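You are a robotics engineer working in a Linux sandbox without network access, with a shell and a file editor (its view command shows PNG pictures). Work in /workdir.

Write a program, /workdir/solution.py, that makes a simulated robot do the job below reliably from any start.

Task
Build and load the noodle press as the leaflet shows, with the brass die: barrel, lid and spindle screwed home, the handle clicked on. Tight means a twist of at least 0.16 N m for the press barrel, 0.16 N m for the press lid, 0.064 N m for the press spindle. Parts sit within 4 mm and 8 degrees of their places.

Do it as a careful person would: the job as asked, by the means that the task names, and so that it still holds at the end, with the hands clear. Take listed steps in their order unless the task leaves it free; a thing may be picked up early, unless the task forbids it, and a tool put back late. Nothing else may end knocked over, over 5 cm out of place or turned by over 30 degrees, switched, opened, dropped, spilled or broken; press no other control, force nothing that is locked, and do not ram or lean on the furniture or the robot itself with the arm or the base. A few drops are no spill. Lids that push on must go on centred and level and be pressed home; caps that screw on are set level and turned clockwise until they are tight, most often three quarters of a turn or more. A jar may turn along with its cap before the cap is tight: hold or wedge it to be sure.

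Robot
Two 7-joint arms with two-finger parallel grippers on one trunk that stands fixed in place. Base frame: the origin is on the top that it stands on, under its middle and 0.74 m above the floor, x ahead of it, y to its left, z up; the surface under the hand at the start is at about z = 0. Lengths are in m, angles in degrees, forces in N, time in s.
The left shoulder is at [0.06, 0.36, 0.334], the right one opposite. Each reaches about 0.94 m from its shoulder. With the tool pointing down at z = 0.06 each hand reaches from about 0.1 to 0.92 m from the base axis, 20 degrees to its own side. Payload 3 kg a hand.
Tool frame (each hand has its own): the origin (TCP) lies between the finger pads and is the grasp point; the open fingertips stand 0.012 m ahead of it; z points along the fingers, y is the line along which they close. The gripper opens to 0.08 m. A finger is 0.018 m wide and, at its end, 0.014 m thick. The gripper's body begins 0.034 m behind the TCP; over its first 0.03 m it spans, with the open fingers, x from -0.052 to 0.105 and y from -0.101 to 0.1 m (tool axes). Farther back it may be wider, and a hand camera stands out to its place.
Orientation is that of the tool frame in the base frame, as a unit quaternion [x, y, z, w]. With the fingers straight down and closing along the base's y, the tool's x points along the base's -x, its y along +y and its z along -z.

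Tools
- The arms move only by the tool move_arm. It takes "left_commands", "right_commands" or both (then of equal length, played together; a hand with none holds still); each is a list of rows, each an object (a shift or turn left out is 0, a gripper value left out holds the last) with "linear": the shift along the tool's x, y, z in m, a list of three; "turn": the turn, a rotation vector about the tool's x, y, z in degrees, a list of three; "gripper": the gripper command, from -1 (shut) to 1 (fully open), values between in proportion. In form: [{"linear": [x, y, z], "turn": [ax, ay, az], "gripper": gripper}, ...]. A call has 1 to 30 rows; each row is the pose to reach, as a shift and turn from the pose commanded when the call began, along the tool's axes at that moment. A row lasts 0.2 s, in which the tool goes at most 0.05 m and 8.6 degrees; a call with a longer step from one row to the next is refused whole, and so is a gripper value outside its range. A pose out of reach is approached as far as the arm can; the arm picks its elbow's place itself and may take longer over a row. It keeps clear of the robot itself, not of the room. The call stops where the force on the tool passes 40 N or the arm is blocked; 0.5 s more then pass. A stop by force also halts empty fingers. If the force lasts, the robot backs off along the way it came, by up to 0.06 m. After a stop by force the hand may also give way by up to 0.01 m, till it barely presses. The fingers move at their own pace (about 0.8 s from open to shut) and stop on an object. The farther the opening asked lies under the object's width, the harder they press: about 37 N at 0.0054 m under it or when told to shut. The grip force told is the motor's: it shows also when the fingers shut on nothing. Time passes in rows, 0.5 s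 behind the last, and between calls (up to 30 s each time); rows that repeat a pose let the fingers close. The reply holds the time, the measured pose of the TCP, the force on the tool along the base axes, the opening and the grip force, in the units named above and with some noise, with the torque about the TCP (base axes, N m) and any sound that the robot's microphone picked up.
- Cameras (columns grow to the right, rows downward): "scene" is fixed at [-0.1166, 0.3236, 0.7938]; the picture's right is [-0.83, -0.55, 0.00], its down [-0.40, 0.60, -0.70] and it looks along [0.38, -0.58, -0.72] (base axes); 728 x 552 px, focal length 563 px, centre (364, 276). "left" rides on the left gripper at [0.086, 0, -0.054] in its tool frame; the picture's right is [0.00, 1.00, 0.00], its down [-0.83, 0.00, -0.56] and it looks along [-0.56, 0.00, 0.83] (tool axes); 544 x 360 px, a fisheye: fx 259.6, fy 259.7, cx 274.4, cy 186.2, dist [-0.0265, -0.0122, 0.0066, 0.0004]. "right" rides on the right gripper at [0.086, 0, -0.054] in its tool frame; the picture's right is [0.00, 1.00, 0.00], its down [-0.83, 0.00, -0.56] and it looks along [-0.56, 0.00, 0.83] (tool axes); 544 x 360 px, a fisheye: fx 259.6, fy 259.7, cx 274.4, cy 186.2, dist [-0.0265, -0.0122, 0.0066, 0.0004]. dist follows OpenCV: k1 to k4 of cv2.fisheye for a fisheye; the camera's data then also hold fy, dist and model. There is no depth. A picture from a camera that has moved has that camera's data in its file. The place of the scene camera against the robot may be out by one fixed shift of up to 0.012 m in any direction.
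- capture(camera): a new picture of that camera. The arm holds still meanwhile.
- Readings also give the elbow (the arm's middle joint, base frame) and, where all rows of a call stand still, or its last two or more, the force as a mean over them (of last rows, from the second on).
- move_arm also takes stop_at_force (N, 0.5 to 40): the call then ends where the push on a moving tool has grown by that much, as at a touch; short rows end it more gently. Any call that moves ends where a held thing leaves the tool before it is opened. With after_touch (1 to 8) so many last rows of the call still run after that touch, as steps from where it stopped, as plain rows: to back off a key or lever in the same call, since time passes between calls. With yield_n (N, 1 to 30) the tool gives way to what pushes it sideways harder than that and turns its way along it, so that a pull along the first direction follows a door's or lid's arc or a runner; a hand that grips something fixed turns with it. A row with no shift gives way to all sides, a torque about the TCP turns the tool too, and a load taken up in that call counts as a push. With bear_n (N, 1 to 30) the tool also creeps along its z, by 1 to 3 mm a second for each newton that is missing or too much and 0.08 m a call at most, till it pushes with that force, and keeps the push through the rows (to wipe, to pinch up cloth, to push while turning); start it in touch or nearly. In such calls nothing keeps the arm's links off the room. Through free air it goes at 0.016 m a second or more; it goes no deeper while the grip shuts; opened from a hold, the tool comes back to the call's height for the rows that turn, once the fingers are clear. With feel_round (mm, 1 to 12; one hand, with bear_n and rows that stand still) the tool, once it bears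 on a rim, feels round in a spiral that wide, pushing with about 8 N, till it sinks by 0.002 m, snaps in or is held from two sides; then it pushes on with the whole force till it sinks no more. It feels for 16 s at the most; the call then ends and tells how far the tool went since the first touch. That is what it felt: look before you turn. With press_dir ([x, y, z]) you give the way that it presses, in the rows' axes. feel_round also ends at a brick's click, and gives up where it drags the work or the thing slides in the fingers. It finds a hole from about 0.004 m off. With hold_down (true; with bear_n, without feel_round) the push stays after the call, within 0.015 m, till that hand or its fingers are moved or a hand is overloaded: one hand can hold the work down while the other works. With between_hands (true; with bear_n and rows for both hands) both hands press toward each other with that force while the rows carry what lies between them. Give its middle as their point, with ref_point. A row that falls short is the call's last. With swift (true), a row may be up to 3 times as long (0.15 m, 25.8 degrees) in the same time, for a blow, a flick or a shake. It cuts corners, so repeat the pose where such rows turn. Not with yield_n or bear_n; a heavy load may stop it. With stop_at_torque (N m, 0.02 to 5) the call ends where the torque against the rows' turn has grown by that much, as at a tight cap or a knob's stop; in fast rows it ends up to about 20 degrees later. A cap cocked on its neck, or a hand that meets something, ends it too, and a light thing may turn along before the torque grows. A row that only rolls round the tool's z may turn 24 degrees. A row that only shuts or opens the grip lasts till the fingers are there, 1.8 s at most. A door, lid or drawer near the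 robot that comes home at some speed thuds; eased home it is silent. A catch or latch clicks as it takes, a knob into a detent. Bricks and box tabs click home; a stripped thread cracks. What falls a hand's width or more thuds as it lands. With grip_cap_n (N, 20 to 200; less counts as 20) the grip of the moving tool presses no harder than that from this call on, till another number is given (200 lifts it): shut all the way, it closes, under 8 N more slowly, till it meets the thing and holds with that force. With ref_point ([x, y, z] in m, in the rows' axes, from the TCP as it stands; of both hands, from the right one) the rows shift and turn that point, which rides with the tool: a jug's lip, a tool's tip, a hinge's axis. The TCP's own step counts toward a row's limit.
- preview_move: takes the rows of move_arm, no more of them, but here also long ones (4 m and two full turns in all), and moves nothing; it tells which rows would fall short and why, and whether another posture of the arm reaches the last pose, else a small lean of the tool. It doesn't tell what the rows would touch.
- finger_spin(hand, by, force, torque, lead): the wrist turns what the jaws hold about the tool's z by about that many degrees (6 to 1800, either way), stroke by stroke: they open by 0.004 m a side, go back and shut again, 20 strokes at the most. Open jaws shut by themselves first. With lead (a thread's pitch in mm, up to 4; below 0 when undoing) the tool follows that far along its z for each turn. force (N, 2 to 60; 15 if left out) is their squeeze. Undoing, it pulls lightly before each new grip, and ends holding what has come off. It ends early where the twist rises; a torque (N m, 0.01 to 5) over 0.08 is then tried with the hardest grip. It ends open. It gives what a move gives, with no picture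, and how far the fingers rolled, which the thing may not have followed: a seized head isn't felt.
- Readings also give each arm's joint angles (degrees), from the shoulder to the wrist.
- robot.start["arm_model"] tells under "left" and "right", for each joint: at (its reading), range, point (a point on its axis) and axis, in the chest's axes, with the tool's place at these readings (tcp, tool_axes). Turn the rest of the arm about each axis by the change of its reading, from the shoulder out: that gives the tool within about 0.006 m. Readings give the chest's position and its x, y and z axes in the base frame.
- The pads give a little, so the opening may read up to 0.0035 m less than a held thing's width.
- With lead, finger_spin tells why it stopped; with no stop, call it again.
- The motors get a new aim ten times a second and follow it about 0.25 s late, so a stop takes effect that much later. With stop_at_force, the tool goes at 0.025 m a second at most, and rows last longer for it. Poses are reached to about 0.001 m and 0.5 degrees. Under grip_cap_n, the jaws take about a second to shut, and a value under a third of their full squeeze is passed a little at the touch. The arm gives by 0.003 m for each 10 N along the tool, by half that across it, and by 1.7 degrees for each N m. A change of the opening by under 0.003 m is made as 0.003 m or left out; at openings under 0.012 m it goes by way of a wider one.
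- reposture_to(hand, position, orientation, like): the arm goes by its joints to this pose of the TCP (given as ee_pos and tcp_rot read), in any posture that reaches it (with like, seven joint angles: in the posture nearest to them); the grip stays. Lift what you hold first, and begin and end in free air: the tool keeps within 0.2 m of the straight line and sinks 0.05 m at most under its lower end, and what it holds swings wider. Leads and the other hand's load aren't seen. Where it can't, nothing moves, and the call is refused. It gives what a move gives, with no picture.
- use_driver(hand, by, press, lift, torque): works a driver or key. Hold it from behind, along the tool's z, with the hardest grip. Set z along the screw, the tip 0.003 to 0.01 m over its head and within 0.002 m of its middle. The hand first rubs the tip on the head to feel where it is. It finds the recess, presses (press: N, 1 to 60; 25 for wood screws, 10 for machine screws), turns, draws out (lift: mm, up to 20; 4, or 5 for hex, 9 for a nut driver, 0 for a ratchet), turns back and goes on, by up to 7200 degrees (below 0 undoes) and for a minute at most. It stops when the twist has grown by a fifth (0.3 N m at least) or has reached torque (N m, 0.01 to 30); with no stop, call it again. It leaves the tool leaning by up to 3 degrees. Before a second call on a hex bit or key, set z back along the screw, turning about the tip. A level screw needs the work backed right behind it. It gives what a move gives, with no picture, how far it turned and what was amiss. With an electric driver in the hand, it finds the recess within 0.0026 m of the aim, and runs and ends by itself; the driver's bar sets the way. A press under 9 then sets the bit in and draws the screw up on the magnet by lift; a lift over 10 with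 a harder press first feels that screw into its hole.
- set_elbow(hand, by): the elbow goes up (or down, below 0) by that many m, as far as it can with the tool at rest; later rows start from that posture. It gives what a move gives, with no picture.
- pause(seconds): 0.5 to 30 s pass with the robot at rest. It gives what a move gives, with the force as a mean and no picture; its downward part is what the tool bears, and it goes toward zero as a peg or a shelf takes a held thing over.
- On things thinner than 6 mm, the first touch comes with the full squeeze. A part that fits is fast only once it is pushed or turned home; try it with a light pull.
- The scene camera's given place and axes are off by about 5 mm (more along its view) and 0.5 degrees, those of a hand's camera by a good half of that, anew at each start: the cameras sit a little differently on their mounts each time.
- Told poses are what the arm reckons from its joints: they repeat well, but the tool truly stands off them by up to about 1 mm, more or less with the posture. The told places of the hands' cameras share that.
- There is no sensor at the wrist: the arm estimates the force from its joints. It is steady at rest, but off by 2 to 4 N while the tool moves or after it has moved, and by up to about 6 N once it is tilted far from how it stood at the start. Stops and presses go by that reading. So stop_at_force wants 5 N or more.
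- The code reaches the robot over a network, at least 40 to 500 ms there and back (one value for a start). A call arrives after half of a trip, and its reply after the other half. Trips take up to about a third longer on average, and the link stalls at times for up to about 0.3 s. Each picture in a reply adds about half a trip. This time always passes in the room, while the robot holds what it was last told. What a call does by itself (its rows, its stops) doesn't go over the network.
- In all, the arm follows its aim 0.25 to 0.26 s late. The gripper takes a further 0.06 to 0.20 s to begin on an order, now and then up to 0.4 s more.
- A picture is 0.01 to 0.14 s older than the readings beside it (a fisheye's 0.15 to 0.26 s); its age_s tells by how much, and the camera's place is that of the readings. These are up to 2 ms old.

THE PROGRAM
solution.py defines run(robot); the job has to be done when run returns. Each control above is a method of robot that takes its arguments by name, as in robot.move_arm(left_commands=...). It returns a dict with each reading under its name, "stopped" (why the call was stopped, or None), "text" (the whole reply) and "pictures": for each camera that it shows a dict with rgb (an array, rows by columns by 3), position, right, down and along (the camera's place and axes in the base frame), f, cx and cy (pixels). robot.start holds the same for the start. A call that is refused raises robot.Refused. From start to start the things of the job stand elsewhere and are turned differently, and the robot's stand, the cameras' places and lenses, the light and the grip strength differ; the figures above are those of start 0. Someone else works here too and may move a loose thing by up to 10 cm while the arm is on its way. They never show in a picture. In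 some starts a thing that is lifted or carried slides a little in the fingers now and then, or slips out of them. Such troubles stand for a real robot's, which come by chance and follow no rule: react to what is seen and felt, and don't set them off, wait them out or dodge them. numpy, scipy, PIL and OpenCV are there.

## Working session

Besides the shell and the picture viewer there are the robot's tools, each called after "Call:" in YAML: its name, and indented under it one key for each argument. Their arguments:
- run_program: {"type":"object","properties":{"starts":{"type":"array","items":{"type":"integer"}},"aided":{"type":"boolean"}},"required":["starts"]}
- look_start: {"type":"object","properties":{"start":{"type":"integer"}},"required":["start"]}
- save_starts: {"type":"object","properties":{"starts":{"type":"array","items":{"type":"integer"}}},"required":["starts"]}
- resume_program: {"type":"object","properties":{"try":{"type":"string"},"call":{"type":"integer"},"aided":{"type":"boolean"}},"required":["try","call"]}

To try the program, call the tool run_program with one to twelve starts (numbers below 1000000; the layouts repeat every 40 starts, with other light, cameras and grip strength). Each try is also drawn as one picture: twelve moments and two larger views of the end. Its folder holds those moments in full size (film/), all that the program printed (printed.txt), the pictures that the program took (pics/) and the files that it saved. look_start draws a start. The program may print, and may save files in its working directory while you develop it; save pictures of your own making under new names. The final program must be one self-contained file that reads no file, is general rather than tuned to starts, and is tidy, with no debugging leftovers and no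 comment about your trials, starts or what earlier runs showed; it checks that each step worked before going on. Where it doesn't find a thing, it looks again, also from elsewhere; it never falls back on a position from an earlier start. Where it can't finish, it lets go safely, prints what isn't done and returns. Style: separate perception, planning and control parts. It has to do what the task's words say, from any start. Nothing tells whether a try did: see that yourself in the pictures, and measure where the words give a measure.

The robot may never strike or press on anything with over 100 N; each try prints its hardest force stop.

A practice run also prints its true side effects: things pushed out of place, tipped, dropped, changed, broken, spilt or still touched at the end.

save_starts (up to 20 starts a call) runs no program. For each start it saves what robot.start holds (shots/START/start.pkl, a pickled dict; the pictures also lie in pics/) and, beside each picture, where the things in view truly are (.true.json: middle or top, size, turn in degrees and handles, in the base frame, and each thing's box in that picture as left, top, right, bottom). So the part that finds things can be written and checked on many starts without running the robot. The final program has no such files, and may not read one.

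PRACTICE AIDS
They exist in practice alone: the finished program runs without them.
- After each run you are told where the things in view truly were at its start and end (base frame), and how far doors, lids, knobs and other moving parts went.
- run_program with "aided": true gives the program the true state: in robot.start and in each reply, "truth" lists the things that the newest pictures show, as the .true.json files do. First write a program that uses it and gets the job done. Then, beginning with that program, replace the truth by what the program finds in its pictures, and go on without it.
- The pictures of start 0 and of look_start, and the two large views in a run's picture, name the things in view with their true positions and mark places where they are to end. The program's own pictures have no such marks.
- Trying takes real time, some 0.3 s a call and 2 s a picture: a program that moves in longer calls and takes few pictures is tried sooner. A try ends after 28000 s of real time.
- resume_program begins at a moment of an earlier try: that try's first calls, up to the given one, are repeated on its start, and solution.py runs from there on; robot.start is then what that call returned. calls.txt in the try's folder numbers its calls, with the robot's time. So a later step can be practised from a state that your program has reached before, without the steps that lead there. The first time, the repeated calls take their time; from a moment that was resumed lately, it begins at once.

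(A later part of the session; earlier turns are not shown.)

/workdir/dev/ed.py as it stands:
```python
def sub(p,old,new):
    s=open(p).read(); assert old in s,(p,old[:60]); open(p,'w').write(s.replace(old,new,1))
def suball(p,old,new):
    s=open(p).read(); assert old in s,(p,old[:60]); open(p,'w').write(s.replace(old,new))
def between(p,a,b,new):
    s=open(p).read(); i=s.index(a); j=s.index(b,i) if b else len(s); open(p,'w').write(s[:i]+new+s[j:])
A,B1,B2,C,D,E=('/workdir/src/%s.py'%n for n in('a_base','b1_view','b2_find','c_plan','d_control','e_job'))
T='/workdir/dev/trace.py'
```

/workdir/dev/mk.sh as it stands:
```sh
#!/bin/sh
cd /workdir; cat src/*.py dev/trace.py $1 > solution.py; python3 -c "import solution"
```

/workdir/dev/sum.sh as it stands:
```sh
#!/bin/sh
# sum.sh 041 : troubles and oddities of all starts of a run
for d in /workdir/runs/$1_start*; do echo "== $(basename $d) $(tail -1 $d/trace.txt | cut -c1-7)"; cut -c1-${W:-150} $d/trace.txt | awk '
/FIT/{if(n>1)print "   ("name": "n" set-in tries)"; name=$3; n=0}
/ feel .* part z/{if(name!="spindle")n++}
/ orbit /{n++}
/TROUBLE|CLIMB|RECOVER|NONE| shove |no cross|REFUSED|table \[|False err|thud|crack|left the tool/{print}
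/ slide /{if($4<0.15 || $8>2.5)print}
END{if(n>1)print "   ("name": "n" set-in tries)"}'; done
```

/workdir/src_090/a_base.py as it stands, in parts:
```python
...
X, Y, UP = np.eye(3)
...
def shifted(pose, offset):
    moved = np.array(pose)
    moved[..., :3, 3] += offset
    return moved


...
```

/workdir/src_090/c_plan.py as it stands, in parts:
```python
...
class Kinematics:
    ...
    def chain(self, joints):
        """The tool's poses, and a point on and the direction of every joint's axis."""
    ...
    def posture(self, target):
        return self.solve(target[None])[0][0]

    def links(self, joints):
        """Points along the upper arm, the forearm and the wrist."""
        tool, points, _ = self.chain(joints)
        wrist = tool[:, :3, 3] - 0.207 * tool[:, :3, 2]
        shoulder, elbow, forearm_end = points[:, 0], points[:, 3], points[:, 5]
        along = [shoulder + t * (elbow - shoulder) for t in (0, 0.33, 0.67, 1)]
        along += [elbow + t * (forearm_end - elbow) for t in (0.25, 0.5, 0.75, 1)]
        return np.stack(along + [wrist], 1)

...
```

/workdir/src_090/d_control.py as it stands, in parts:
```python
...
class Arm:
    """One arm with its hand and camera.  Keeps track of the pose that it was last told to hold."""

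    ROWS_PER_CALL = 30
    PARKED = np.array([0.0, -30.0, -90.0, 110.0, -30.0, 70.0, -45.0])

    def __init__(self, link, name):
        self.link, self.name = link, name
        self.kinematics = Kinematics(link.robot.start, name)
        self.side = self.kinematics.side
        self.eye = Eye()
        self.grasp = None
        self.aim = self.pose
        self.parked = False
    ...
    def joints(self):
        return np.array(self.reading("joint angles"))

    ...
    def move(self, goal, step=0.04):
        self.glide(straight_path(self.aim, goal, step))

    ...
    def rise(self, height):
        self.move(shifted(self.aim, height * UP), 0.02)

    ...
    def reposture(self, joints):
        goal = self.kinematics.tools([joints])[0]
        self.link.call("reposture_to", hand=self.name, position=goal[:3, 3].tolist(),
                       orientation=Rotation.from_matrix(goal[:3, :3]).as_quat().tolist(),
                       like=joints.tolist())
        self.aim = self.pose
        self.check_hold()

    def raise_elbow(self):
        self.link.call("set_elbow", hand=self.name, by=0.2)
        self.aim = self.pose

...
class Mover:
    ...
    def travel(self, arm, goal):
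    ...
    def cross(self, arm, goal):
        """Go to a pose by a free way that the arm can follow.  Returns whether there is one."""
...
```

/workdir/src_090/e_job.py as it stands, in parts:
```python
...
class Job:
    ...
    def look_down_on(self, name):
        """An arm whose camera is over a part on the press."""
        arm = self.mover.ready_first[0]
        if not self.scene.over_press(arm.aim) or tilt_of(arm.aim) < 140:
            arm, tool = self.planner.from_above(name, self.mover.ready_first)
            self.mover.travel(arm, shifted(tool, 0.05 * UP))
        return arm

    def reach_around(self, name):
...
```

```bash
cd /workdir && sed -n 1,30p src/a_base.py; grep -n "def \|^class " src/c_plan.py | sed -n '22,80p'; sed -n '/def elbow_room/,/^    def [a-z_]*(self[^)]*):$/p' src/c_plan.py | head -40; sed -n '/def from_above/,/^    def staging/p' src/c_plan.py | head -50
```

```text
"""Build and load the noodle press: die, barrel, dough, piston, lid, spindle, handle.

The file has five parts: geometry and shapes, perception (hand cameras only), planning,
control, and the job itself.  Lengths are in metres and angles in degrees.  A pose is a
4 x 4 matrix.  A part's pose has its origin in the middle of its underside and z along its axis.
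"""
from copy import copy
from dataclasses import dataclass, replace
from functools import cache, cached_property

import cv2
import numpy as np
from scipy import ndimage
from scipy.optimize import least_squares
from scipy.spatial.transform import Rotation

# =============================================================================================
# Geometry and shapes
# =============================================================================================

X, Y, UP = np.eye(3)


def unit(v):
    return v / np.maximum(np.linalg.norm(v, axis=-1, keepdims=True), 1e-12)


def turn(axis, degrees):
    return Rotation.from_rotvec(np.radians(degrees) * np.asarray(axis, float)).as_matrix()

205:    def thread(self):
226:class Grasp:
238:    def steady(self):
244:    def style(self):
251:class Transfer:
259:class Shove:
267:class Planner:
278:    def __init__(self, scene, arms):
283:    def doubt(self, pose):
289:    def burden(arm):
296:    def hand_room(self, tools, points, without):
300:    def room(self, arm, tools, joints, points, without=()):
311:    def elbow_room(self, arm, joints, sags=(-55, -30, 0, 30, 55)):
316:    def rate(self, arm, tools, points, without=(), hover=HOVER, lengthwise=False):
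345:    def viewpoint(self, arm, target, reach, yaw, lean=0.0, spread=180):
355:    def grip_poses(self, pose, step):
365:    def grasp_poses(self, name, pose, step):
383:    def blind(self, name, tools):
388:    def grasps(self, name, pose, step=15, spares=(0.018, 0.010), by_grip=False):
411:    def allows(self, grasp, planned):
418:    def seat(self, grasp):
434:    def from_above(self, name, arms):
450:    def straight_to_press(self, grasps):
460:    def spots(self, name, near, count=8):
473:    def attitudes(self, grasp):
493:    def lay_downs(self, grasp, spots):
512:    def way_down(self, grasp):
530:    def sweeps(self, name, shifts, without=()):
537:    def transfer(self, name):
560:    def shoves(self, name, shift):
584:    def shove(self, name):
610:    def ascent(self, arm, pose, slants):
628:    def route(self, arm, goal, slants):
649:    def staging(self, arm, pose):
    def elbow_room(self, arm, joints, sags=(-55, -30, 0, 30, 55)):
        """The room between the forearm and the press, wherever the arm may put its elbow."""
        forearm = arm.kinematics.forearm(joints, sags)
        return clearance_from(self.scene.cones(self.scene.press), forearm) - LINK_RADIUS - 0.01

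    def rate(self, arm, tools, points, without=(), hover=HOVER, lengthwise=False):
        """The cost of working at each pose and of coming to it, from above or along the fingers;
        infinite where unfit."""
        costs = np.full(len(tools), np.inf)
        backs = hover * np.where(lengthwise, -tools[:, :3, 2], UP)
        fit = np.flatnonzero(apply(tools, points)[..., 2].min(axis=1) > 0.0015)
        for share in (0, 0.25, 0.5, 0.75):
            passed = shifted(tools[fit], share * backs[fit])
            fit = fit[self.hand_room(passed, points, without) > self.LEAST_ROOM]
        if len(fit):
            stages = np.concatenate([tools[fit], shifted(tools[fit], backs[fit])])
            joints, margin = arm.kinematics.solve(stages)
            room, lowest = self.room(arm, stages, joints, points, without)
            margin, room, lowest = (values.reshape(2, -1).min(axis=0)
                                    for values in (margin, room, lowest))
            lean = np.arccos(np.clip(-tools[fit, 2, 2], -1, 1))
            elbow, wrist = joints[:len(fit), [3, 6]].T
            cost = (0.012 / np.clip(room, 1e-4, 0.03) + 12 / np.clip(margin, 0.01, 30)
                    + np.abs(wrist + 45) / 500 + np.maximum(elbow - 145, 0) / 50)
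            cost += lean * (1 + lean)
            cost += np.clip(3 - arm.kinematics.passing_room(joints[:len(fit)]) / 0.03, 0, 1.5)
            cost += np.clip(1 - self.elbow_room(arm, joints[:len(fit)]) / 0.03, 0, 1.5)
            good = (room > self.LEAST_ROOM) & (margin > self.LEAST_MARGIN) & (lowest > 0.0015)
            costs[fit[good]] = cost[good]
        for pose in self.barred[arm]:
            costs += 3 * ((np.linalg.norm(tools[:, :3, 3] - pose[:3, 3], axis=1) < 0.08)
                          & (np.sum(tools[:, :3, :3] * pose[:3, :3], axis=(1, 2)) > 2.8))
        return costs

    def viewpoint(self, arm, target, reach, yaw, lean=0.0, spread=180):
    def from_above(self, name, arms):
        """An arm and an upright tool pose for it that takes a part where it sits on the press."""
        pose = self.scene.things[name]
        height = max(pose[2, 3], PARTS[name].rim - 0.04) + PARTS[name].bare + FINGERTIP
        yaws = heading(pose[:3, 0]) + np.arange(0, 360, 180 if name == "handle" else 15)
        place = self.scene.on_axis(height)[:3, 3]
        tools, choices = np.array([frame(place, hand_axes(yaw)) for yaw in yaws]), []
        for rank, arm in enumerate(arms):
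            costs = self.rate(arm, tools, hand_points(0.08), self.scene.press, hover=0.05)
            costs += 0.5 * rank + np.array([angle_between(tool, arm.aim) for tool in tools]) / 1000
            choices.append((costs.min(), rank, arm, tools[np.argmin(costs)]))
        cost, _, arm, tool = min(choices)
        if not np.isfinite(cost):
            raise Trouble(f"neither hand gets at the {name} on the press")
        return arm, tool

    def straight_to_press(self, grasps):
        """The best transfer with one of these grasps that ends on the press, or None."""
        best, least = None, np.inf
        for grasp in grasps:
            if grasp.steady and grasp.cost + 0.8 < least:
                goal, cost = self.seat(grasp)
                if grasp.cost + cost < least:
                    best, least = Transfer(grasp, goal), grasp.cost + cost
        return best

    def spots(self, name, near, count=8):
        """Places on the bare table with much room around them, the best first."""
        places = box_points(np.arange(0.16, 0.56, 0.02), np.arange(-0.5, 0.51, 0.02), (0.008,))
        places = places[self.scene.clutter.bare(places)]
        room = self.scene.clearance(places[:, None], (name,))
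        merit = np.where(room > 0.045, np.minimum(room, 0.13), -np.inf)
        merit -= 0.04 * np.linalg.norm(places - near, axis=1)
        chosen = []
        while len(chosen) < count and np.isfinite(merit.max()):
            chosen.append(places[np.argmax(merit)])
            merit[np.linalg.norm(places - chosen[-1], axis=1) < 0.09] = -np.inf
        return chosen

    def attitudes(self, grasp):
        """Ways to tip the held part and let go, each as: how many quarter turns from upright it
        then rests, its axes when let go, its axes at rest, and a cost."""
        name, pose = grasp.name, grasp.tool @ grasp.in_hand
        if name == "handle" and pose[2, 2] < -0.7:   # it goes end over end, and topples at the last
            for swing in (105, -105, 115, -115, 125, -125):
                held, settled = (turn(pose[:3, 1], angle) @ pose[:3, :3] for angle in (swing, 180))
                yield 0, held, settled, (180 - abs(swing)) / 15
            return
        pivot = pose[:3, 0] if name == "handle" else grasp.tool[:3, 1]
        now = np.degrees(np.arctan2(np.cross(UP, pose[:3, 2]) @ pivot, pose[2, 2]))
```

```bash
cd /workdir && python3 - <<'E'
exec(open('/workdir/dev/ed.py').read())
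sub(A,"from copy import copy\n","from contextlib import suppress\nfrom copy import copy\n")
sub(C,'''    def links(self, joints):
''','''    def force_noise(self, joints):
        """The newtons of error in a posture's force readings for each N m of it at the joints."""
        tool, points, axes = (each[0] for each in self.chain(joints[None]))
        jacobian = np.hstack([np.cross(axes, tool[:3, 3] - points), axes])
        return np.linalg.norm(np.linalg.pinv(jacobian)[:3], 2)

    def links(self, joints):
''')
sub(D,'''    ROWS_PER_CALL = 30
''','''    ROWS_PER_CALL = 30
    MOST_FORCE_NOISE = 8
''')
sub(D,'''    def raise_elbow(self):
''','''    def unwind(self):
        """Change a nearly singular posture, whose force readings jump, for the plain one."""
        if self.kinematics.force_noise(self.joints) > self.MOST_FORCE_NOISE:
            pose = self.aim
            self.rise(0.06)
            with suppress(Trouble):
                self.reposture(self.kinematics.posture(self.aim))
            self.move(pose)

    def raise_elbow(self):
''')
sub(E,'''        self.mover.travel(arm, shifted(tool, 0.05 * UP))
        if name == "barrel" and''','''        self.mover.travel(arm, shifted(tool, 0.05 * UP))
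        arm.unwind()
        if name == "barrel" and''')
E
diff -r src src_090; dev/mk.sh; awk 'length>100' src/*.py | wc -l
```

```text
diff -r src/a_base.py src_090/a_base.py
7d6
< from contextlib import suppress
diff -r src/c_plan.py src_090/c_plan.py
68,73d67
<     def force_noise(self, joints):
<         """The newtons of error in a posture's force readings for each N m of it at the joints."""
<         tool, points, axes = (each[0] for each in self.chain(joints[None]))
<         jacobian = np.hstack([np.cross(axes, tool[:3, 3] - points), axes])
<         return np.linalg.norm(np.linalg.pinv(jacobian)[:3], 2)
< 
diff -r src/d_control.py src_090/d_control.py
42d41
<     MOST_FORCE_NOISE = 8
186,194d184
< 
<     def unwind(self):
<         """Change a nearly singular posture, whose force readings jump, for the plain one."""
<         if self.kinematics.force_noise(self.joints) > self.MOST_FORCE_NOISE:
<             pose = self.aim
<             self.rise(0.06)
<             with suppress(Trouble):
<                 self.reposture(self.kinematics.posture(self.aim))
<             self.move(pose)
diff -r src/e_job.py src_090/e_job.py
442d441
<         arm.unwind()
0
```

Call:
run_program:
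  starts: [364,404,350,358,348,366,371,376]
  aided: true

```text
start 364: the program ran to its end; ended at 843 s after 335 calls; force stops 0; side effects: none; picture: runs/098_start364/film.png
truly, at the start (base frame, m): brass vermicelli die middle [0.483, 0.097, 0.007], turned 103.0 degrees; rice dough roll middle [0.374, 0.306, 0.034], turned 68.0 degrees; press piston middle [0.301, -0.27, 0.012], turned -105.0 degrees; press barrel middle [0.432, -0.093, 0.027], turned 10.0 degrees; press lid middle [0.186, -0.018, 0.019], turned 55.0 degrees; press spindle middle [0.282, -0.142, 0.056], turned -105.0 degrees; press handle middle [0.385, -0.406, 0.012], turned -62.0 degrees; leaflet middle [0.646, -0.098, 0.133], turned -92.0 degrees; dough saucer middle [0.374, 0.306, 0.007], turned 68.0 degrees
truly, at the end (base frame, m): press barrel middle [0.31, -0.01, 0.108], turned -45.0 degrees; press lid middle [0.31, -0.01, 0.162], turned 25.0 degrees; press spindle middle [0.31, -0.01, 0.217], turned -45.0 degrees; press handle middle [0.31, -0.01, 0.264], turned -90.0 degrees
The press is built and loaded.

start 404: the program ran to its end; ended at 980 s after 383 calls; force stops 0; side effects: none; picture: runs/098_start404/film.png
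truly, at the start (base frame, m): brass vermicelli die middle [0.483, 0.097, 0.007], turned 103.0 degrees; rice dough roll middle [0.374, 0.305, 0.034], turned 68.0 degrees; press piston middle [0.301, -0.27, 0.012], turned -105.0 degrees; press barrel middle [0.432, -0.093, 0.027], turned 10.0 degrees; press lid middle [0.186, -0.018, 0.019], turned 55.0 degrees; press spindle middle [0.282, -0.142, 0.056], turned -105.0 degrees; press handle middle [0.385, -0.406, 0.012], turned -62.0 degrees; leaflet middle [0.646, -0.098, 0.133], turned -92.0 degrees; spindle block middle [0.282, -0.142, 0.015], turned 75.0 degrees
truly, at the end (base frame, m): press barrel middle [0.31, -0.01, 0.108], turned -45.0 degrees; press lid middle [0.31, -0.01, 0.162], turned 25.0 degrees; press spindle middle [0.31, -0.01, 0.217], turned -93.0 degrees; press handle middle [0.31, -0.01, 0.264], turned -90.0 degrees
Trying again, as the piston slipped out of the fingers.
The press is built and loaded.

start 350: the program ran to its end; ended at 840 s after 337 calls; force stops 0; side effects: none; picture: runs/098_start350/film.png
truly, at the start (base frame, m): brass vermicelli die middle [0.184, 0.049, 0.007], turned -13.0 degrees; rice dough roll middle [0.42, 0.23, 0.034], turned 108.0 degrees; press piston middle [0.329, -0.467, 0.012], turned 54.0 degrees; press barrel middle [0.423, -0.001, 0.027], turned -2.0 degrees; press lid middle [0.22, -0.053, 0.019], turned -104.0 degrees; press spindle middle [0.45, -0.206, 0.056], turned -126.0 degrees; press handle middle [0.535, -0.453, 0.012], turned 126.0 degrees; leaflet middle [0.655, 0.038, 0.133], turned -89.0 degrees; spindle block middle [0.45, -0.206, 0.015], turned 54.0 degrees; dough saucer middle [0.42,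 0.23, 0.007], turned 108.0 degrees; steel ribbon die middle [0.26, 0.18, 0.007], turned -90.0 degrees
truly, at the end (base frame, m): press barrel middle [0.31, -0.06, 0.108], turned 30.0 degrees; press lid middle [0.31, -0.06, 0.162], turned -90.0 degrees; press spindle middle [0.31, -0.06, 0.217], turned -46.0 degrees; press handle middle [0.31, -0.06, 0.264], turned -90.0 degrees
The press is built and loaded.

start 358: the program ran to its end; ended at 820 s after 318 calls; force stops 0; side effects: none; picture: runs/098_start358/film.png
truly, at the start (base frame, m): brass vermicelli die middle [0.379, 0.108, 0.007], turned 129.0 degrees; rice dough roll middle [0.415, 0.276, 0.034], turned 108.0 degrees; press piston middle [0.274, -0.168, 0.012], turned 76.0 degrees; press barrel middle [0.192, 0.079, 0.027], turned -50.0 degrees; press lid middle [0.079, -0.109, 0.019], turned 132.0 degrees; press spindle middle [0.44, 0.009, 0.056], turned -74.0 degrees; press handle middle [0.446, -0.156, 0.012], turned -69.0 degrees; leaflet middle [0.652, 0.161, 0.133], turned -91.0 degrees; spindle block middle [0.44, 0.009, 0.015], turned 106.0 degrees; dough saucer middle [0.415, 0.276, 0.007], turned 108.0 degrees
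truly, at the end (base frame, m): press barrel middle [0.31, 0.04, 0.108], turned 60.0 degrees; press lid middle [0.31, 0.04, 0.162], turned -109.0 degrees; press spindle middle [0.31, 0.04, 0.217], turned -30.0 degrees; press handle middle [0.31, 0.04, 0.264], turned -89.0 degrees
The press is built and loaded.

start 348: the program ran to its end; ended at 896 s after 378 calls; force stops 0; side effects: none; picture: runs/098_start348/film.png
truly, at the start (base frame, m): brass vermicelli die middle [0.339, 0.092, 0.007], turned 83.0 degrees; rice dough roll middle [0.306, 0.285, 0.034], turned 88.0 degrees; press piston middle [0.195, -0.273, 0.012], turned -54.0 degrees; press barrel middle [0.37, 0.011, 0.027], turned 2.0 degrees; press lid middle [0.082, -0.175, 0.019], turned 87.0 degrees; press spindle middle [0.31, -0.188, 0.056], turned -115.0 degrees; press handle middle [0.287, -0.417, 0.012], turned -81.0 degrees; leaflet middle [0.563, -0.049, 0.133], turned -92.0 degrees; spindle block middle [0.31, -0.188, 0.015], turned 65.0 degrees
truly, at the end (base frame, m): press barrel middle [0.26, -0.06, 0.108], turned 30.0 degrees; press lid middle [0.26, -0.06, 0.162], turned 21.0 degrees; press spindle middle [0.26, -0.06, 0.217], turned 61.0 degrees; press handle middle [0.26, -0.06, 0.264], turned 90.0 degrees
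The press is built and loaded.

start 366: the program ran to its end; ended at 1002 s after 406 calls; force stops 0; side effects: none; picture: runs/098_start366/film.png
truly, at the start (base frame, m): brass vermicelli die middle [0.4, -0.202, 0.007], turned 161.0 degrees; rice dough roll middle [0.364, 0.228, 0.034], turned 86.0 degrees; press piston middle [0.486, -0.2, 0.012], turned -8.0 degrees; press barrel middle [0.458, -0.044, 0.028], turned 22.0 degrees; press lid middle [0.321, -0.398, 0.019], turned -134.0 degrees; press spindle middle [0.404, -0.287, 0.056], turned -97.0 degrees; press handle middle [0.131, -0.142, 0.012], turned -165.0 degrees; leaflet middle [0.63, -0.138, 0.133], turned -90.0 degrees; spindle block middle [0.404, -0.287, 0.015], turned 83.0 degrees
truly, at the end (base frame, m): press barrel middle [0.31, -0.11, 0.108], turned -16.0 degrees; press lid middle [0.31, -0.11, 0.162], turned -45.0 degrees; press spindle middle [0.31, -0.11, 0.217], turned -1.0 degrees; press handle middle [0.31, -0.11, 0.264], turned 91.0 degrees
Trying again, as the die slipped out of the fingers.
Trying again, as the die slipped out of the fingers.
Trying again, as the fingers did not get hold of the dough.
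The press is built and loaded.

start 371: the program ran to its end; ended at 833 s after 335 calls; force stops 0; side effects: none; picture: runs/098_start371/film.png
truly, at the start (base frame, m): brass vermicelli die middle [0.324, -0.09, 0.007], turned 17.0 degrees; rice dough roll middle [0.294, 0.38, 0.034], turned 98.0 degrees; press piston middle [0.175, 0.058, 0.012], turned -28.0 degrees; press barrel middle [0.36, 0.194, 0.027], turned -33.0 degrees; press lid middle [0.125, -0.077, 0.019], turned 109.0 degrees; press spindle middle [0.426, -0.134, 0.056], turned -92.0 degrees; press handle middle [0.116, -0.2, 0.012], turned -162.0 degrees; leaflet middle [0.606, 0.031, 0.133], turned -86.0 degrees; spindle block middle [0.426, -0.134, 0.015], turned 88.0 degrees
truly, at the end (base frame, m): press barrel middle [0.31, 0.04, 0.108], turned 29.0 degrees; press lid middle [0.31, 0.04, 0.162], turned -160.0 degrees; press spindle middle [0.31, 0.04, 0.217], turned 31.0 degrees; press handle middle [0.31, 0.04, 0.264], turned 91.0 degrees
The press is built and loaded.

start 376: the program ran to its end; ended at 876 s after 327 calls; force stops 0; side effects: none; picture: runs/098_start376/film.png
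truly, at the start (base frame, m): brass vermicelli die middle [0.377, 0.02, 0.007], turned 128.0 degrees; rice dough roll middle [0.336, 0.235, 0.034], turned 76.0 degrees; press piston middle [0.195, -0.19, 0.012], turned -71.0 degrees; press barrel middle [0.457, -0.095, 0.027], turned 57.0 degrees; press lid middle [0.376, -0.21, 0.019], turned 114.0 degrees; press spindle middle [0.309, -0.33, 0.056], turned -114.0 degrees; press handle middle [0.428, -0.465, 0.012], turned 157.0 degrees; leaflet middle [0.63, -0.101, 0.133], turned -89.0 degrees; spindle block middle [0.309, -0.33, 0.015], turned 66.0 degrees; steel ribbon die middle [0.26, 0.13, 0.007], turned -90.0 degrees
truly, at the end (base frame, m): press barrel middle [0.31, -0.11, 0.108], turned -179.0 degrees; press lid middle [0.31, -0.11, 0.162], turned 83.0 degrees; press spindle middle [0.31, -0.11, 0.217], turned -59.0 degrees; press handle middle [0.31, -0.11, 0.264], turned -90.0 degrees
The press is built and loaded.
```

```bash
cd /workdir && for d in runs/098_start*; do echo "== $d"; grep -E "REFUSED|reposture .* \[0\.(31|26|21), -?0\.[0-9]+, 0\.(2[0-9]|3[0-9])\]" $d/trace.txt | cut -c1-215; done; W=130 dev/sum.sh 098
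```

```text
== runs/098_start348
== runs/098_start350
 265.9    reposture left [0.31, -0.06, 0.25] from [-11.0, -12.0, 69.0, 136.0, 15.0, 49.0, -57.0] to [59.0, -4.0, -0.0, 136.0, 0.0, 48.0, -46.0] got [53.0, -4.0, 6.0, 136.0, 1.0, 48.0, -46.0] 2.8s
== runs/098_start358
 276.9    reposture right [0.31, 0.04, 0.25] from [-4.0, -15.0, 62.0, 139.0, 17.0, 49.0, -60.0] to [58.0, -7.0, 0.0, 139.0, -0.0, 48.0, -47.0] got [57.0, -7.0, 1.0, 139.0, 0.0, 48.0, -47.0] 2.6s
== runs/098_start364
 256.6    reposture right [0.31, -0.01, 0.25] from [-3.0, -26.0, 58.0, 146.0, 28.0, 52.0, -71.0] to [54.0, -14.0, -0.0, 147.0, -0.0, 47.0, -51.0] got [53.0, -14.0, 1.0, 147.0, 0.0, 47.0, -51.0] 2.5s
== runs/098_start366
== runs/098_start371
 256.1    reposture left [0.31, 0.04, 0.25] from [8.0, -25.0, 44.0, 150.0, 22.0, 51.0, -70.0] to [52.0, -18.0, -0.0, 151.0, 0.0, 47.0, -53.0] got [51.0, -18.0, 1.0, 151.0, 1.0, 47.0, -54.0] 2.0s
== runs/098_start376
== runs/098_start404
 276.5    reposture right [0.31, -0.01, 0.25] from [-5.0, -27.0, 60.0, 145.0, 29.0, 53.0, -73.0] to [55.0, -14.0, 0.0, 147.0, -0.0, 47.0, -50.0] got [53.0, -14.0, 2.0, 147.0, 1.0, 47.0, -51.0] 2.6s
== 098_start348  896.0 
  55.0  see 7 barrel 0.00 False err [-166.6, 177.4, 19.0] tilt 0/93
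 112.6  see 15 barrel 0.00 False err [-160.3, 175.4, 19.0] tilt 0/93
== 098_start350  839.9 
== 098_start358  820.3 
== 098_start364  842.9 
== 098_start366 1002.0 
 175.5    move_arm stopped in row 5 (left hand): the held thing left the tool; the commanded p  
 179.4 TROUBLE the die slipped out of the fingers
 179.4 RECOVER die [0.401, -0.203, 0.057]
 224.0    move_arm stopped in row 5 (left hand): the held thing left the tool; the commanded p  
 227.8 TROUBLE the die slipped out of the fingers
 227.8 RECOVER die [0.404, -0.201, 0.058]
 500.9 TROUBLE the fingers did not get hold of the dough
 500.9 RECOVER dough [0.365, 0.226, 0.062]
== 098_start371  832.5 
== 098_start376  875.5 
== 098_start404  979.5 
 455.7    move_arm stopped in row 8 (left hand): the held thing left the tool; the commanded p thud 
 459.7 TROUBLE the piston slipped out of the fingers
 459.7 RECOVER piston [0.314, -0.212, 0.17]
 505.2  slide 37 0.67 [1.9, 0.0, 4.8] 6.0 deg err [0.6, 3.3, -0.6] tilt 6/6 (before err [0.5, 2.7, 4.3] tilt 0/6)
 710.6  slide 45 0.40 [-3.8, 0.0, -2.6] 5.3 deg err [-1.1, -0.4, 5.2] tilt 5/1 yaw 105/15.0 (before err [-0.3, -0.6, 2.8] tilt 0/1
 738.2  slide 46 0.37 [-2.0, -0.0, -2.8] 4.6 deg err [-1.2, 0.2, 5.7] tilt 1/6 yaw 105/15.0 (before err [0.5, -0.2, 2.9] tilt 5/6 
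 764.4  slide 47 0.33 [-0.7, 0.0, -1.9] 3.3 deg err [-2.4, 0.9, 4.1] tilt 1/5 yaw 105/15.0 (before err [-0.4, 0.4, 2.2] tilt 5/5 y
   (spindle: 3 set-in tries)
```

```bash
cd /workdir && cp -r src src_098 && cat src/*.py > solution.py && awk 'length>100' solution.py | wc -l && python3 -c "import solution; print('ok')" && cp solution.py dev/final_098.py && grep -c -i -E "truth|pickle|debug|_t\(" solution.py; python3 -m pyflakes solution.py 2>&1 | head -5
```

```text
0
ok
0
python3.13: No module named pyflakes
```

Call:
run_program:
  starts: [416,417,418,419,420,421,422,423,424,425,426,444]

```text
start 416: the program ran to its end; ended at 778 s after 319 calls; force stops 0; side effects: none; picture: runs/099_start416/film.png
truly, at the start (base frame, m): brass vermicelli die middle [0.377, 0.02, 0.007], turned 128.0 degrees; rice dough roll middle [0.336, 0.235, 0.034], turned 76.0 degrees; press piston middle [0.195, -0.19, 0.012], turned -71.0 degrees; press barrel middle [0.457, -0.095, 0.027], turned 57.0 degrees; press lid middle [0.376, -0.21, 0.019], turned 114.0 degrees; press spindle middle [0.309, -0.33, 0.056], turned -114.0 degrees; press handle middle [0.428, -0.465, 0.012], turned 157.0 degrees; leaflet middle [0.63, -0.101, 0.133], turned -89.0 degrees; spindle block middle [0.309, -0.33, 0.015], turned 66.0 degrees
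truly, at the end (base frame, m): press barrel middle [0.31, -0.11, 0.108], turned 180.0 degrees; press lid middle [0.31, -0.11, 0.162], turned 84.0 degrees; press spindle middle [0.31, -0.11, 0.217], turned -60.0 degrees; press handle middle [0.31, -0.11, 0.264], turned -90.0 degrees
The press is built and loaded.

start 417: the program ran to its end; ended at 1491 s after 648 calls; force stops 1, the hardest at 40 N; side effects: wb ring cap was pushed out of place; wb wok ring was pushed out of place; np barrel was dropped, not set down; np spindle was dropped, not set down; picture: runs/099_start417/film.png
truly, at the start (base frame, m): brass vermicelli die middle [0.362, 0.011, 0.007], turned -87.0 degrees; rice dough roll middle [0.378, 0.182, 0.034], turned 67.0 degrees; press piston middle [0.387, -0.266, 0.012], turned 35.0 degrees; press barrel middle [0.158, 0.129, 0.027], turned -39.0 degrees; press lid middle [0.385, -0.131, 0.019], turned 134.0 degrees; press spindle middle [0.245, -0.214, 0.056], turned -112.0 degrees; press handle middle [0.281, -0.372, 0.012], turned -63.0 degrees; leaflet middle [0.665, 0.028, 0.133], turned -89.0 degrees; dough saucer middle [0.378, 0.182, 0.007], turned 67.0 degrees; steel ribbon die middle [0.26, 0.18, 0.007], turned -90.0 degrees; spindle block middle [0.245, -0.214, 0.015], turned 68.0 degrees
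truly, at the end (base frame, m): press barrel middle [0.31, -0.06, 0.108], turned -37.0 degrees; press lid middle [0.31, -0.06, 0.162], turned -107.0 degrees; press spindle middle [0.298, -0.106, 0.009], turned -2.0 degrees; press handle middle [0.281, -0.372, 0.012], turned -63.0 degrees
Trying again, as the die slipped out of the fingers.
Trying again, as the barrel slipped out of the fingers.
Trying again, as the spindle has slid down between the fingers.
Trying again, as the spindle slipped out of the fingers.
Trying again, as the spindle keeps turning up elsewhere.
Trying again, as the fingers did not get hold of the spindle.
Trying again, as the spindle does not sit between the fingers as it should.
Trying again, as the fingers did not get hold of the spindle.
Trying again, as the fingers did not get hold of the spindle.
Trying again, as the left arm did not get through: stopped in row 14 (left hand): the force on the tool passed its limit at 40 N (the readings are from after the stop); the commanded pose is now the measured one.
Trying again, as the fingers did not get hold of the spindle.
Stopped, as the spindle could not be fitted.
Not fitted: spindle, handle.

start 418: the program ran to its end; ended at 938 s after 372 calls; force stops 0; side effects: none; picture: runs/099_start418/film.png
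truly, at the start (base frame, m): brass vermicelli die middle [0.515, 0.201, 0.007], turned -82.0 degrees; rice dough roll middle [0.458, 0.374, 0.034], turned 59.0 degrees; press piston middle [0.342, -0.123, 0.012], turned 35.0 degrees; press barrel middle [0.29, 0.255, 0.027], turned 15.0 degrees; press lid middle [0.445, 0.123, 0.019], turned 89.0 degrees; press spindle middle [0.314, 0.016, 0.056], turned -51.0 degrees; press handle middle [0.302, -0.227, 0.012], turned 176.0 degrees; leaflet middle [0.662, 0.064, 0.133], turned -92.0 degrees; dough saucer middle [0.458, 0.374, 0.007], turned 59.0 degrees; spindle block middle [0.314, 0.016, 0.015], turned 129.0 degrees; steel ribbon die middle [0.26, 0.38, 0.007], turned -90.0 degrees
truly, at the end (base frame, m): press barrel middle [0.31, 0.14, 0.108], turned -30.0 degrees; press lid middle [0.31, 0.14, 0.162], turned 28.0 degrees; press spindle middle [0.31, 0.14, 0.217], turned -71.0 degrees; press handle middle [0.31, 0.14, 0.264], turned -90.0 degrees
The press is built and loaded.

start 419: the program ran to its end; ended at 929 s after 343 calls; force stops 0; side effects: none; picture: runs/099_start419/film.png
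truly, at the start (base frame, m): brass vermicelli die middle [0.414, 0.212, 0.007], turned -55.0 degrees; rice dough roll middle [0.38, 0.521, 0.034], turned 117.0 degrees; press piston middle [0.411, 0.054, 0.012], turned 56.0 degrees; press barrel middle [0.278, 0.267, 0.027], turned 151.0 degrees; press lid middle [0.235, -0.163, 0.019], turned -156.0 degrees; press spindle middle [0.314, -0.007, 0.056], turned -110.0 degrees; press handle middle [0.149, 0.076, 0.012], turned -108.0 degrees; leaflet middle [0.598, 0.244, 0.133], turned -92.0 degrees; dough saucer middle [0.38, 0.521, 0.007], turned 117.0 degrees; spindle block middle [0.314, -0.007, 0.015], turned 70.0 degrees; gas knob middle [0.425, 0.68, 0.014], turned -135.0 degrees; steel ribbon die middle [0.21, 0.43, 0.007], turned -90.0 degrees
truly, at the end (base frame, m): press piston middle [0.26, 0.19, 0.153], turned 117.0 degrees; press barrel middle [0.26, 0.19, 0.108], turned -29.0 degrees; press lid middle [0.26, 0.19, 0.162], turned -112.0 degrees; press spindle middle [0.26, 0.19, 0.217], turned -75.0 degrees; press handle middle [0.26, 0.19, 0.264], turned -90.0 degrees
The press is built and loaded.

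start 420: the program ran to its end; ended at 886 s after 342 calls; force stops 0; side effects: none; picture: runs/099_start420/film.png
truly, at the start (base frame, m): brass vermicelli die middle [0.476, 0.22, 0.007], turned 51.0 degrees; rice dough roll middle [0.423, 0.415, 0.034], turned 81.0 degrees; press piston middle [0.45, -0.302, 0.012], turned 72.0 degrees; press barrel middle [0.334, 0.281, 0.027], turned -132.0 degrees; press lid middle [0.265, -0.21, 0.019], turned -52.0 degrees; press spindle middle [0.382, -0.08, 0.056], turned -73.0 degrees; press handle middle [0.446, -0.186, 0.012], turned -11.0 degrees; leaflet middle [0.624, 0.222, 0.133], turned -89.0 degrees; spindle block middle [0.382, -0.08, 0.015], turned 107.0 degrees
truly, at the end (base frame, m): press piston middle [0.31, 0.14, 0.153], turned 100.0 degrees; press barrel middle [0.31, 0.14, 0.108], turned -30.0 degrees; press lid middle [0.31, 0.14, 0.162], turned -23.0 degrees; press spindle middle [0.31, 0.14, 0.217], turned 44.0 degrees; press handle middle [0.31, 0.14, 0.264], turned 90.0 degrees
The press is built and loaded.

start 421: the program ran to its end; ended at 905 s after 344 calls; force stops 0; side effects: none; picture: runs/099_start421/film.png
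truly, at the start (base frame, m): brass vermicelli die middle [0.367, 0.255, 0.007], turned 23.0 degrees; rice dough roll middle [0.4, 0.456, 0.034], turned 58.0 degrees; press piston middle [0.43, -0.163, 0.012], turned -149.0 degrees; press barrel middle [0.438, 0.141, 0.027], turned -128.0 degrees; press lid middle [0.304, -0.157, 0.019], turned -96.0 degrees; press spindle middle [0.464, 0.0, 0.056], turned -78.0 degrees; press handle middle [0.447, -0.284, 0.012], turned -8.0 degrees; leaflet middle [0.659, 0.044, 0.133], turned -95.0 degrees; spindle block middle [0.464, 0.0, 0.015], turned 102.0 degrees
truly, at the end (base frame, m): press piston middle [0.31, 0.14, 0.153], turned -103.0 degrees; press barrel middle [0.31, 0.14, 0.108], turned -60.0 degrees; press lid middle [0.31, 0.14, 0.162], turned -96.0 degrees; press spindle middle [0.31, 0.14, 0.217], turned 43.0 degrees; press handle middle [0.31, 0.14, 0.264], turned 90.0 degrees
The press is built and loaded.

start 422: the program ran to its end; ended at 1070 s after 455 calls; force stops 0; side effects: none; picture: runs/099_start422/film.png
truly, at the start (base frame, m): brass vermicelli die middle [0.221, 0.065, 0.007], turned -22.0 degrees; rice dough roll middle [0.377, 0.484, 0.034], turned 115.0 degrees; press piston middle [0.179, 0.152, 0.012], turned -140.0 degrees; press barrel middle [0.407, 0.285, 0.027], turned -112.0 degrees; press lid middle [0.225, -0.118, 0.019], turned 71.0 degrees; press spindle middle [0.337, 0.064, 0.056], turned -110.0 degrees; press handle middle [0.393, -0.125, 0.012], turned -50.0 degrees; leaflet middle [0.608, 0.146, 0.133], turned -91.0 degrees; dough saucer middle [0.377, 0.484, 0.007], turned 115.0 degrees; spindle block middle [0.337,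 0.064, 0.015], turned 70.0 degrees
truly, at the end (base frame, m): press barrel middle [0.31, 0.14, 0.108], turned 15.0 degrees; press lid middle [0.31, 0.14, 0.162], turned 101.0 degrees; press spindle middle [0.31, 0.14, 0.217], turned -55.0 degrees; press handle middle [0.31, 0.14, 0.264], turned -90.0 degrees
The press is built and loaded.

start 423: the program ran to its end; ended at 915 s after 339 calls; force stops 0; side effects: none; picture: runs/099_start423/film.png
truly, at the start (base frame, m): brass vermicelli die middle [0.093, 0.117, 0.007], turned -113.0 degrees; rice dough roll middle [0.384, 0.359, 0.034], turned 87.0 degrees; press piston middle [0.259, -0.161, 0.012], turned -87.0 degrees; press barrel middle [0.395, 0.157, 0.027], turned -50.0 degrees; press lid middle [0.235, 0.144, 0.019], turned -67.0 degrees; press spindle middle [0.316, -0.067, 0.056], turned -70.0 degrees; press handle middle [0.399, -0.135, 0.012], turned 88.0 degrees; leaflet middle [0.654, 0.113, 0.133], turned -88.0 degrees; dough saucer middle [0.384, 0.359, 0.007], turned 87.0 degrees; gas knob middle [0.475, 0.53, 0.014], turned -135.0 degrees; steel ribbon die middle [0.26, 0.28, 0.007], turned -90.0 degrees; inner cap middle [0.39, 0.535, 0.007], turned -90.0 degrees; spindle block middle [0.316, -0.067, 0.015], turned 110.0 degrees; gas knob middle [0.475, 0.605, 0.014], turned -55.0 degrees
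truly, at the end (base frame, m): press piston middle [0.31, 0.04, 0.153], turned -87.0 degrees; press barrel middle [0.31, 0.04, 0.108], turned 165.0 degrees; press lid middle [0.31, 0.04, 0.162], turned -52.0 degrees; press spindle middle [0.31, 0.04, 0.217], turned -31.0 degrees; press handle middle [0.31, 0.04, 0.264], turned 89.0 degrees
The press is built and loaded.

start 424: the program ran to its end; ended at 839 s after 346 calls; force stops 0; side effects: none; picture: runs/099_start424/film.png
truly, at the start (base frame, m): brass vermicelli die middle [0.15, 0.134, 0.007], turned -106.0 degrees; rice dough roll middle [0.354, 0.389, 0.034], turned 95.0 degrees; press piston middle [0.491, -0.253, 0.012], turned 8.0 degrees; press barrel middle [0.36, 0.143, 0.027], turned -25.0 degrees; press lid middle [0.192, 0.012, 0.019], turned -82.0 degrees; press spindle middle [0.418, -0.142, 0.056], turned -107.0 degrees; press handle middle [0.251, -0.204, 0.012], turned -17.0 degrees; leaflet middle [0.571, 0.164, 0.133], turned -101.0 degrees; spindle block middle [0.418, -0.142, 0.015], turned 73.0 degrees
truly, at the end (base frame, m): press barrel middle [0.31, 0.04, 0.108], turned 45.0 degrees; press lid middle [0.31, 0.04, 0.162], turned -112.0 degrees; press spindle middle [0.31, 0.04, 0.217], turned -46.0 degrees; press handle middle [0.31, 0.04, 0.264], turned 91.0 degrees
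The press is built and loaded.

start 425: the program ran to its end; ended at 1034 s after 367 calls; force stops 0; side effects: none; picture: runs/099_start425/film.png
truly, at the start (base frame, m): brass vermicelli die middle [0.42, 0.333, 0.007], turned 105.0 degrees; rice dough roll middle [0.321, 0.476, 0.034], turned 92.0 degrees; press piston middle [0.324, 0.263, 0.012], turned 176.0 degrees; press barrel middle [0.509, 0.444, 0.027], turned 72.0 degrees; press lid middle [0.182, -0.234, 0.019], turned 66.0 degrees; press spindle middle [0.455, 0.047, 0.056], turned -119.0 degrees; press handle middle [0.171, 0.145, 0.012], turned 172.0 degrees; spindle block middle [0.455, 0.047, 0.015], turned 61.0 degrees; leaflet middle [0.672, 0.161, 0.133], turned -91.0 degrees; dough saucer middle [0.321, 0.476, 0.007], turned 92.0 degrees; steel ribbon die middle [0.26, 0.38, 0.007], turned -90.0 degrees; gas knob middle [0.475, 0.63, 0.014], turned -135.0 degrees; inner cap middle [0.39, 0.635, 0.007], turned -90.0 degrees
truly, at the end (base frame, m): press piston middle [0.309, 0.14, 0.153], turned -108.0 degrees; press barrel middle [0.31, 0.14, 0.108], turned 15.0 degrees; press lid middle [0.31, 0.14, 0.162], turned 3.0 degrees; press spindle middle [0.31, 0.14, 0.217], turned -16.0 degrees; press handle middle [0.31, 0.14, 0.264], turned -90.0 degrees
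Trying again, as the fingers did not get hold of the die.
The press is built and loaded.

start 426: the program ran to its end; ended at 890 s after 354 calls; force stops 0; side effects: none; picture: runs/099_start426/film.png
truly, at the start (base frame, m): rice dough roll middle [0.379, 0.339, 0.034], turned 83.0 degrees; press piston middle [0.312, -0.193, 0.012], turned -43.0 degrees; press barrel middle [0.435, 0.136, 0.027], turned 48.0 degrees; press lid middle [0.118, -0.003, 0.019], turned -56.0 degrees; press spindle middle [0.461, -0.019, 0.056], turned -128.0 degrees; press handle middle [0.248, -0.115, 0.012], turned 170.0 degrees; leaflet middle [0.637, 0.174, 0.133], turned -92.0 degrees; spindle block middle [0.461, -0.019, 0.015], turned 52.0 degrees; dough saucer middle [0.379, 0.339, 0.007], turned 83.0 degrees
truly, at the end (base frame, m): press lid middle [0.31, 0.14, 0.162], turned -163.0 degrees; press spindle middle [0.31, 0.14, 0.217], turned -15.0 degrees; press handle middle [0.31, 0.14, 0.264], turned -90.0 degrees
Trying again, as the barrel does not sit between the fingers as it should.
The press is built and loaded.

start 444: the program ran to its end; ended at 832 s after 355 calls; force stops 0; side effects: none; picture: runs/099_start444/film.png
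truly, at the start (base frame, m): brass vermicelli die middle [0.483, 0.097, 0.007], turned 103.0 degrees; rice dough roll middle [0.374, 0.306, 0.034], turned 68.0 degrees; press piston middle [0.301, -0.27, 0.012], turned -105.0 degrees; press barrel middle [0.432, -0.093, 0.027], turned 10.0 degrees; press lid middle [0.186, -0.018, 0.019], turned 55.0 degrees; press spindle middle [0.282, -0.142, 0.056], turned -105.0 degrees; press handle middle [0.385, -0.406, 0.012], turned -62.0 degrees; leaflet middle [0.646, -0.098, 0.133], turned -92.0 degrees
truly, at the end (base frame, m): press barrel middle [0.31, -0.01, 0.108], turned -45.0 degrees; press lid middle [0.31, -0.01, 0.162], turned 24.0 degrees; press spindle middle [0.31, -0.01, 0.217], turned -92.0 degrees; press handle middle [0.31, -0.01, 0.264], turned -90.0 degrees
Trying again, as the die slipped out of the fingers.
The press is built and loaded.
```

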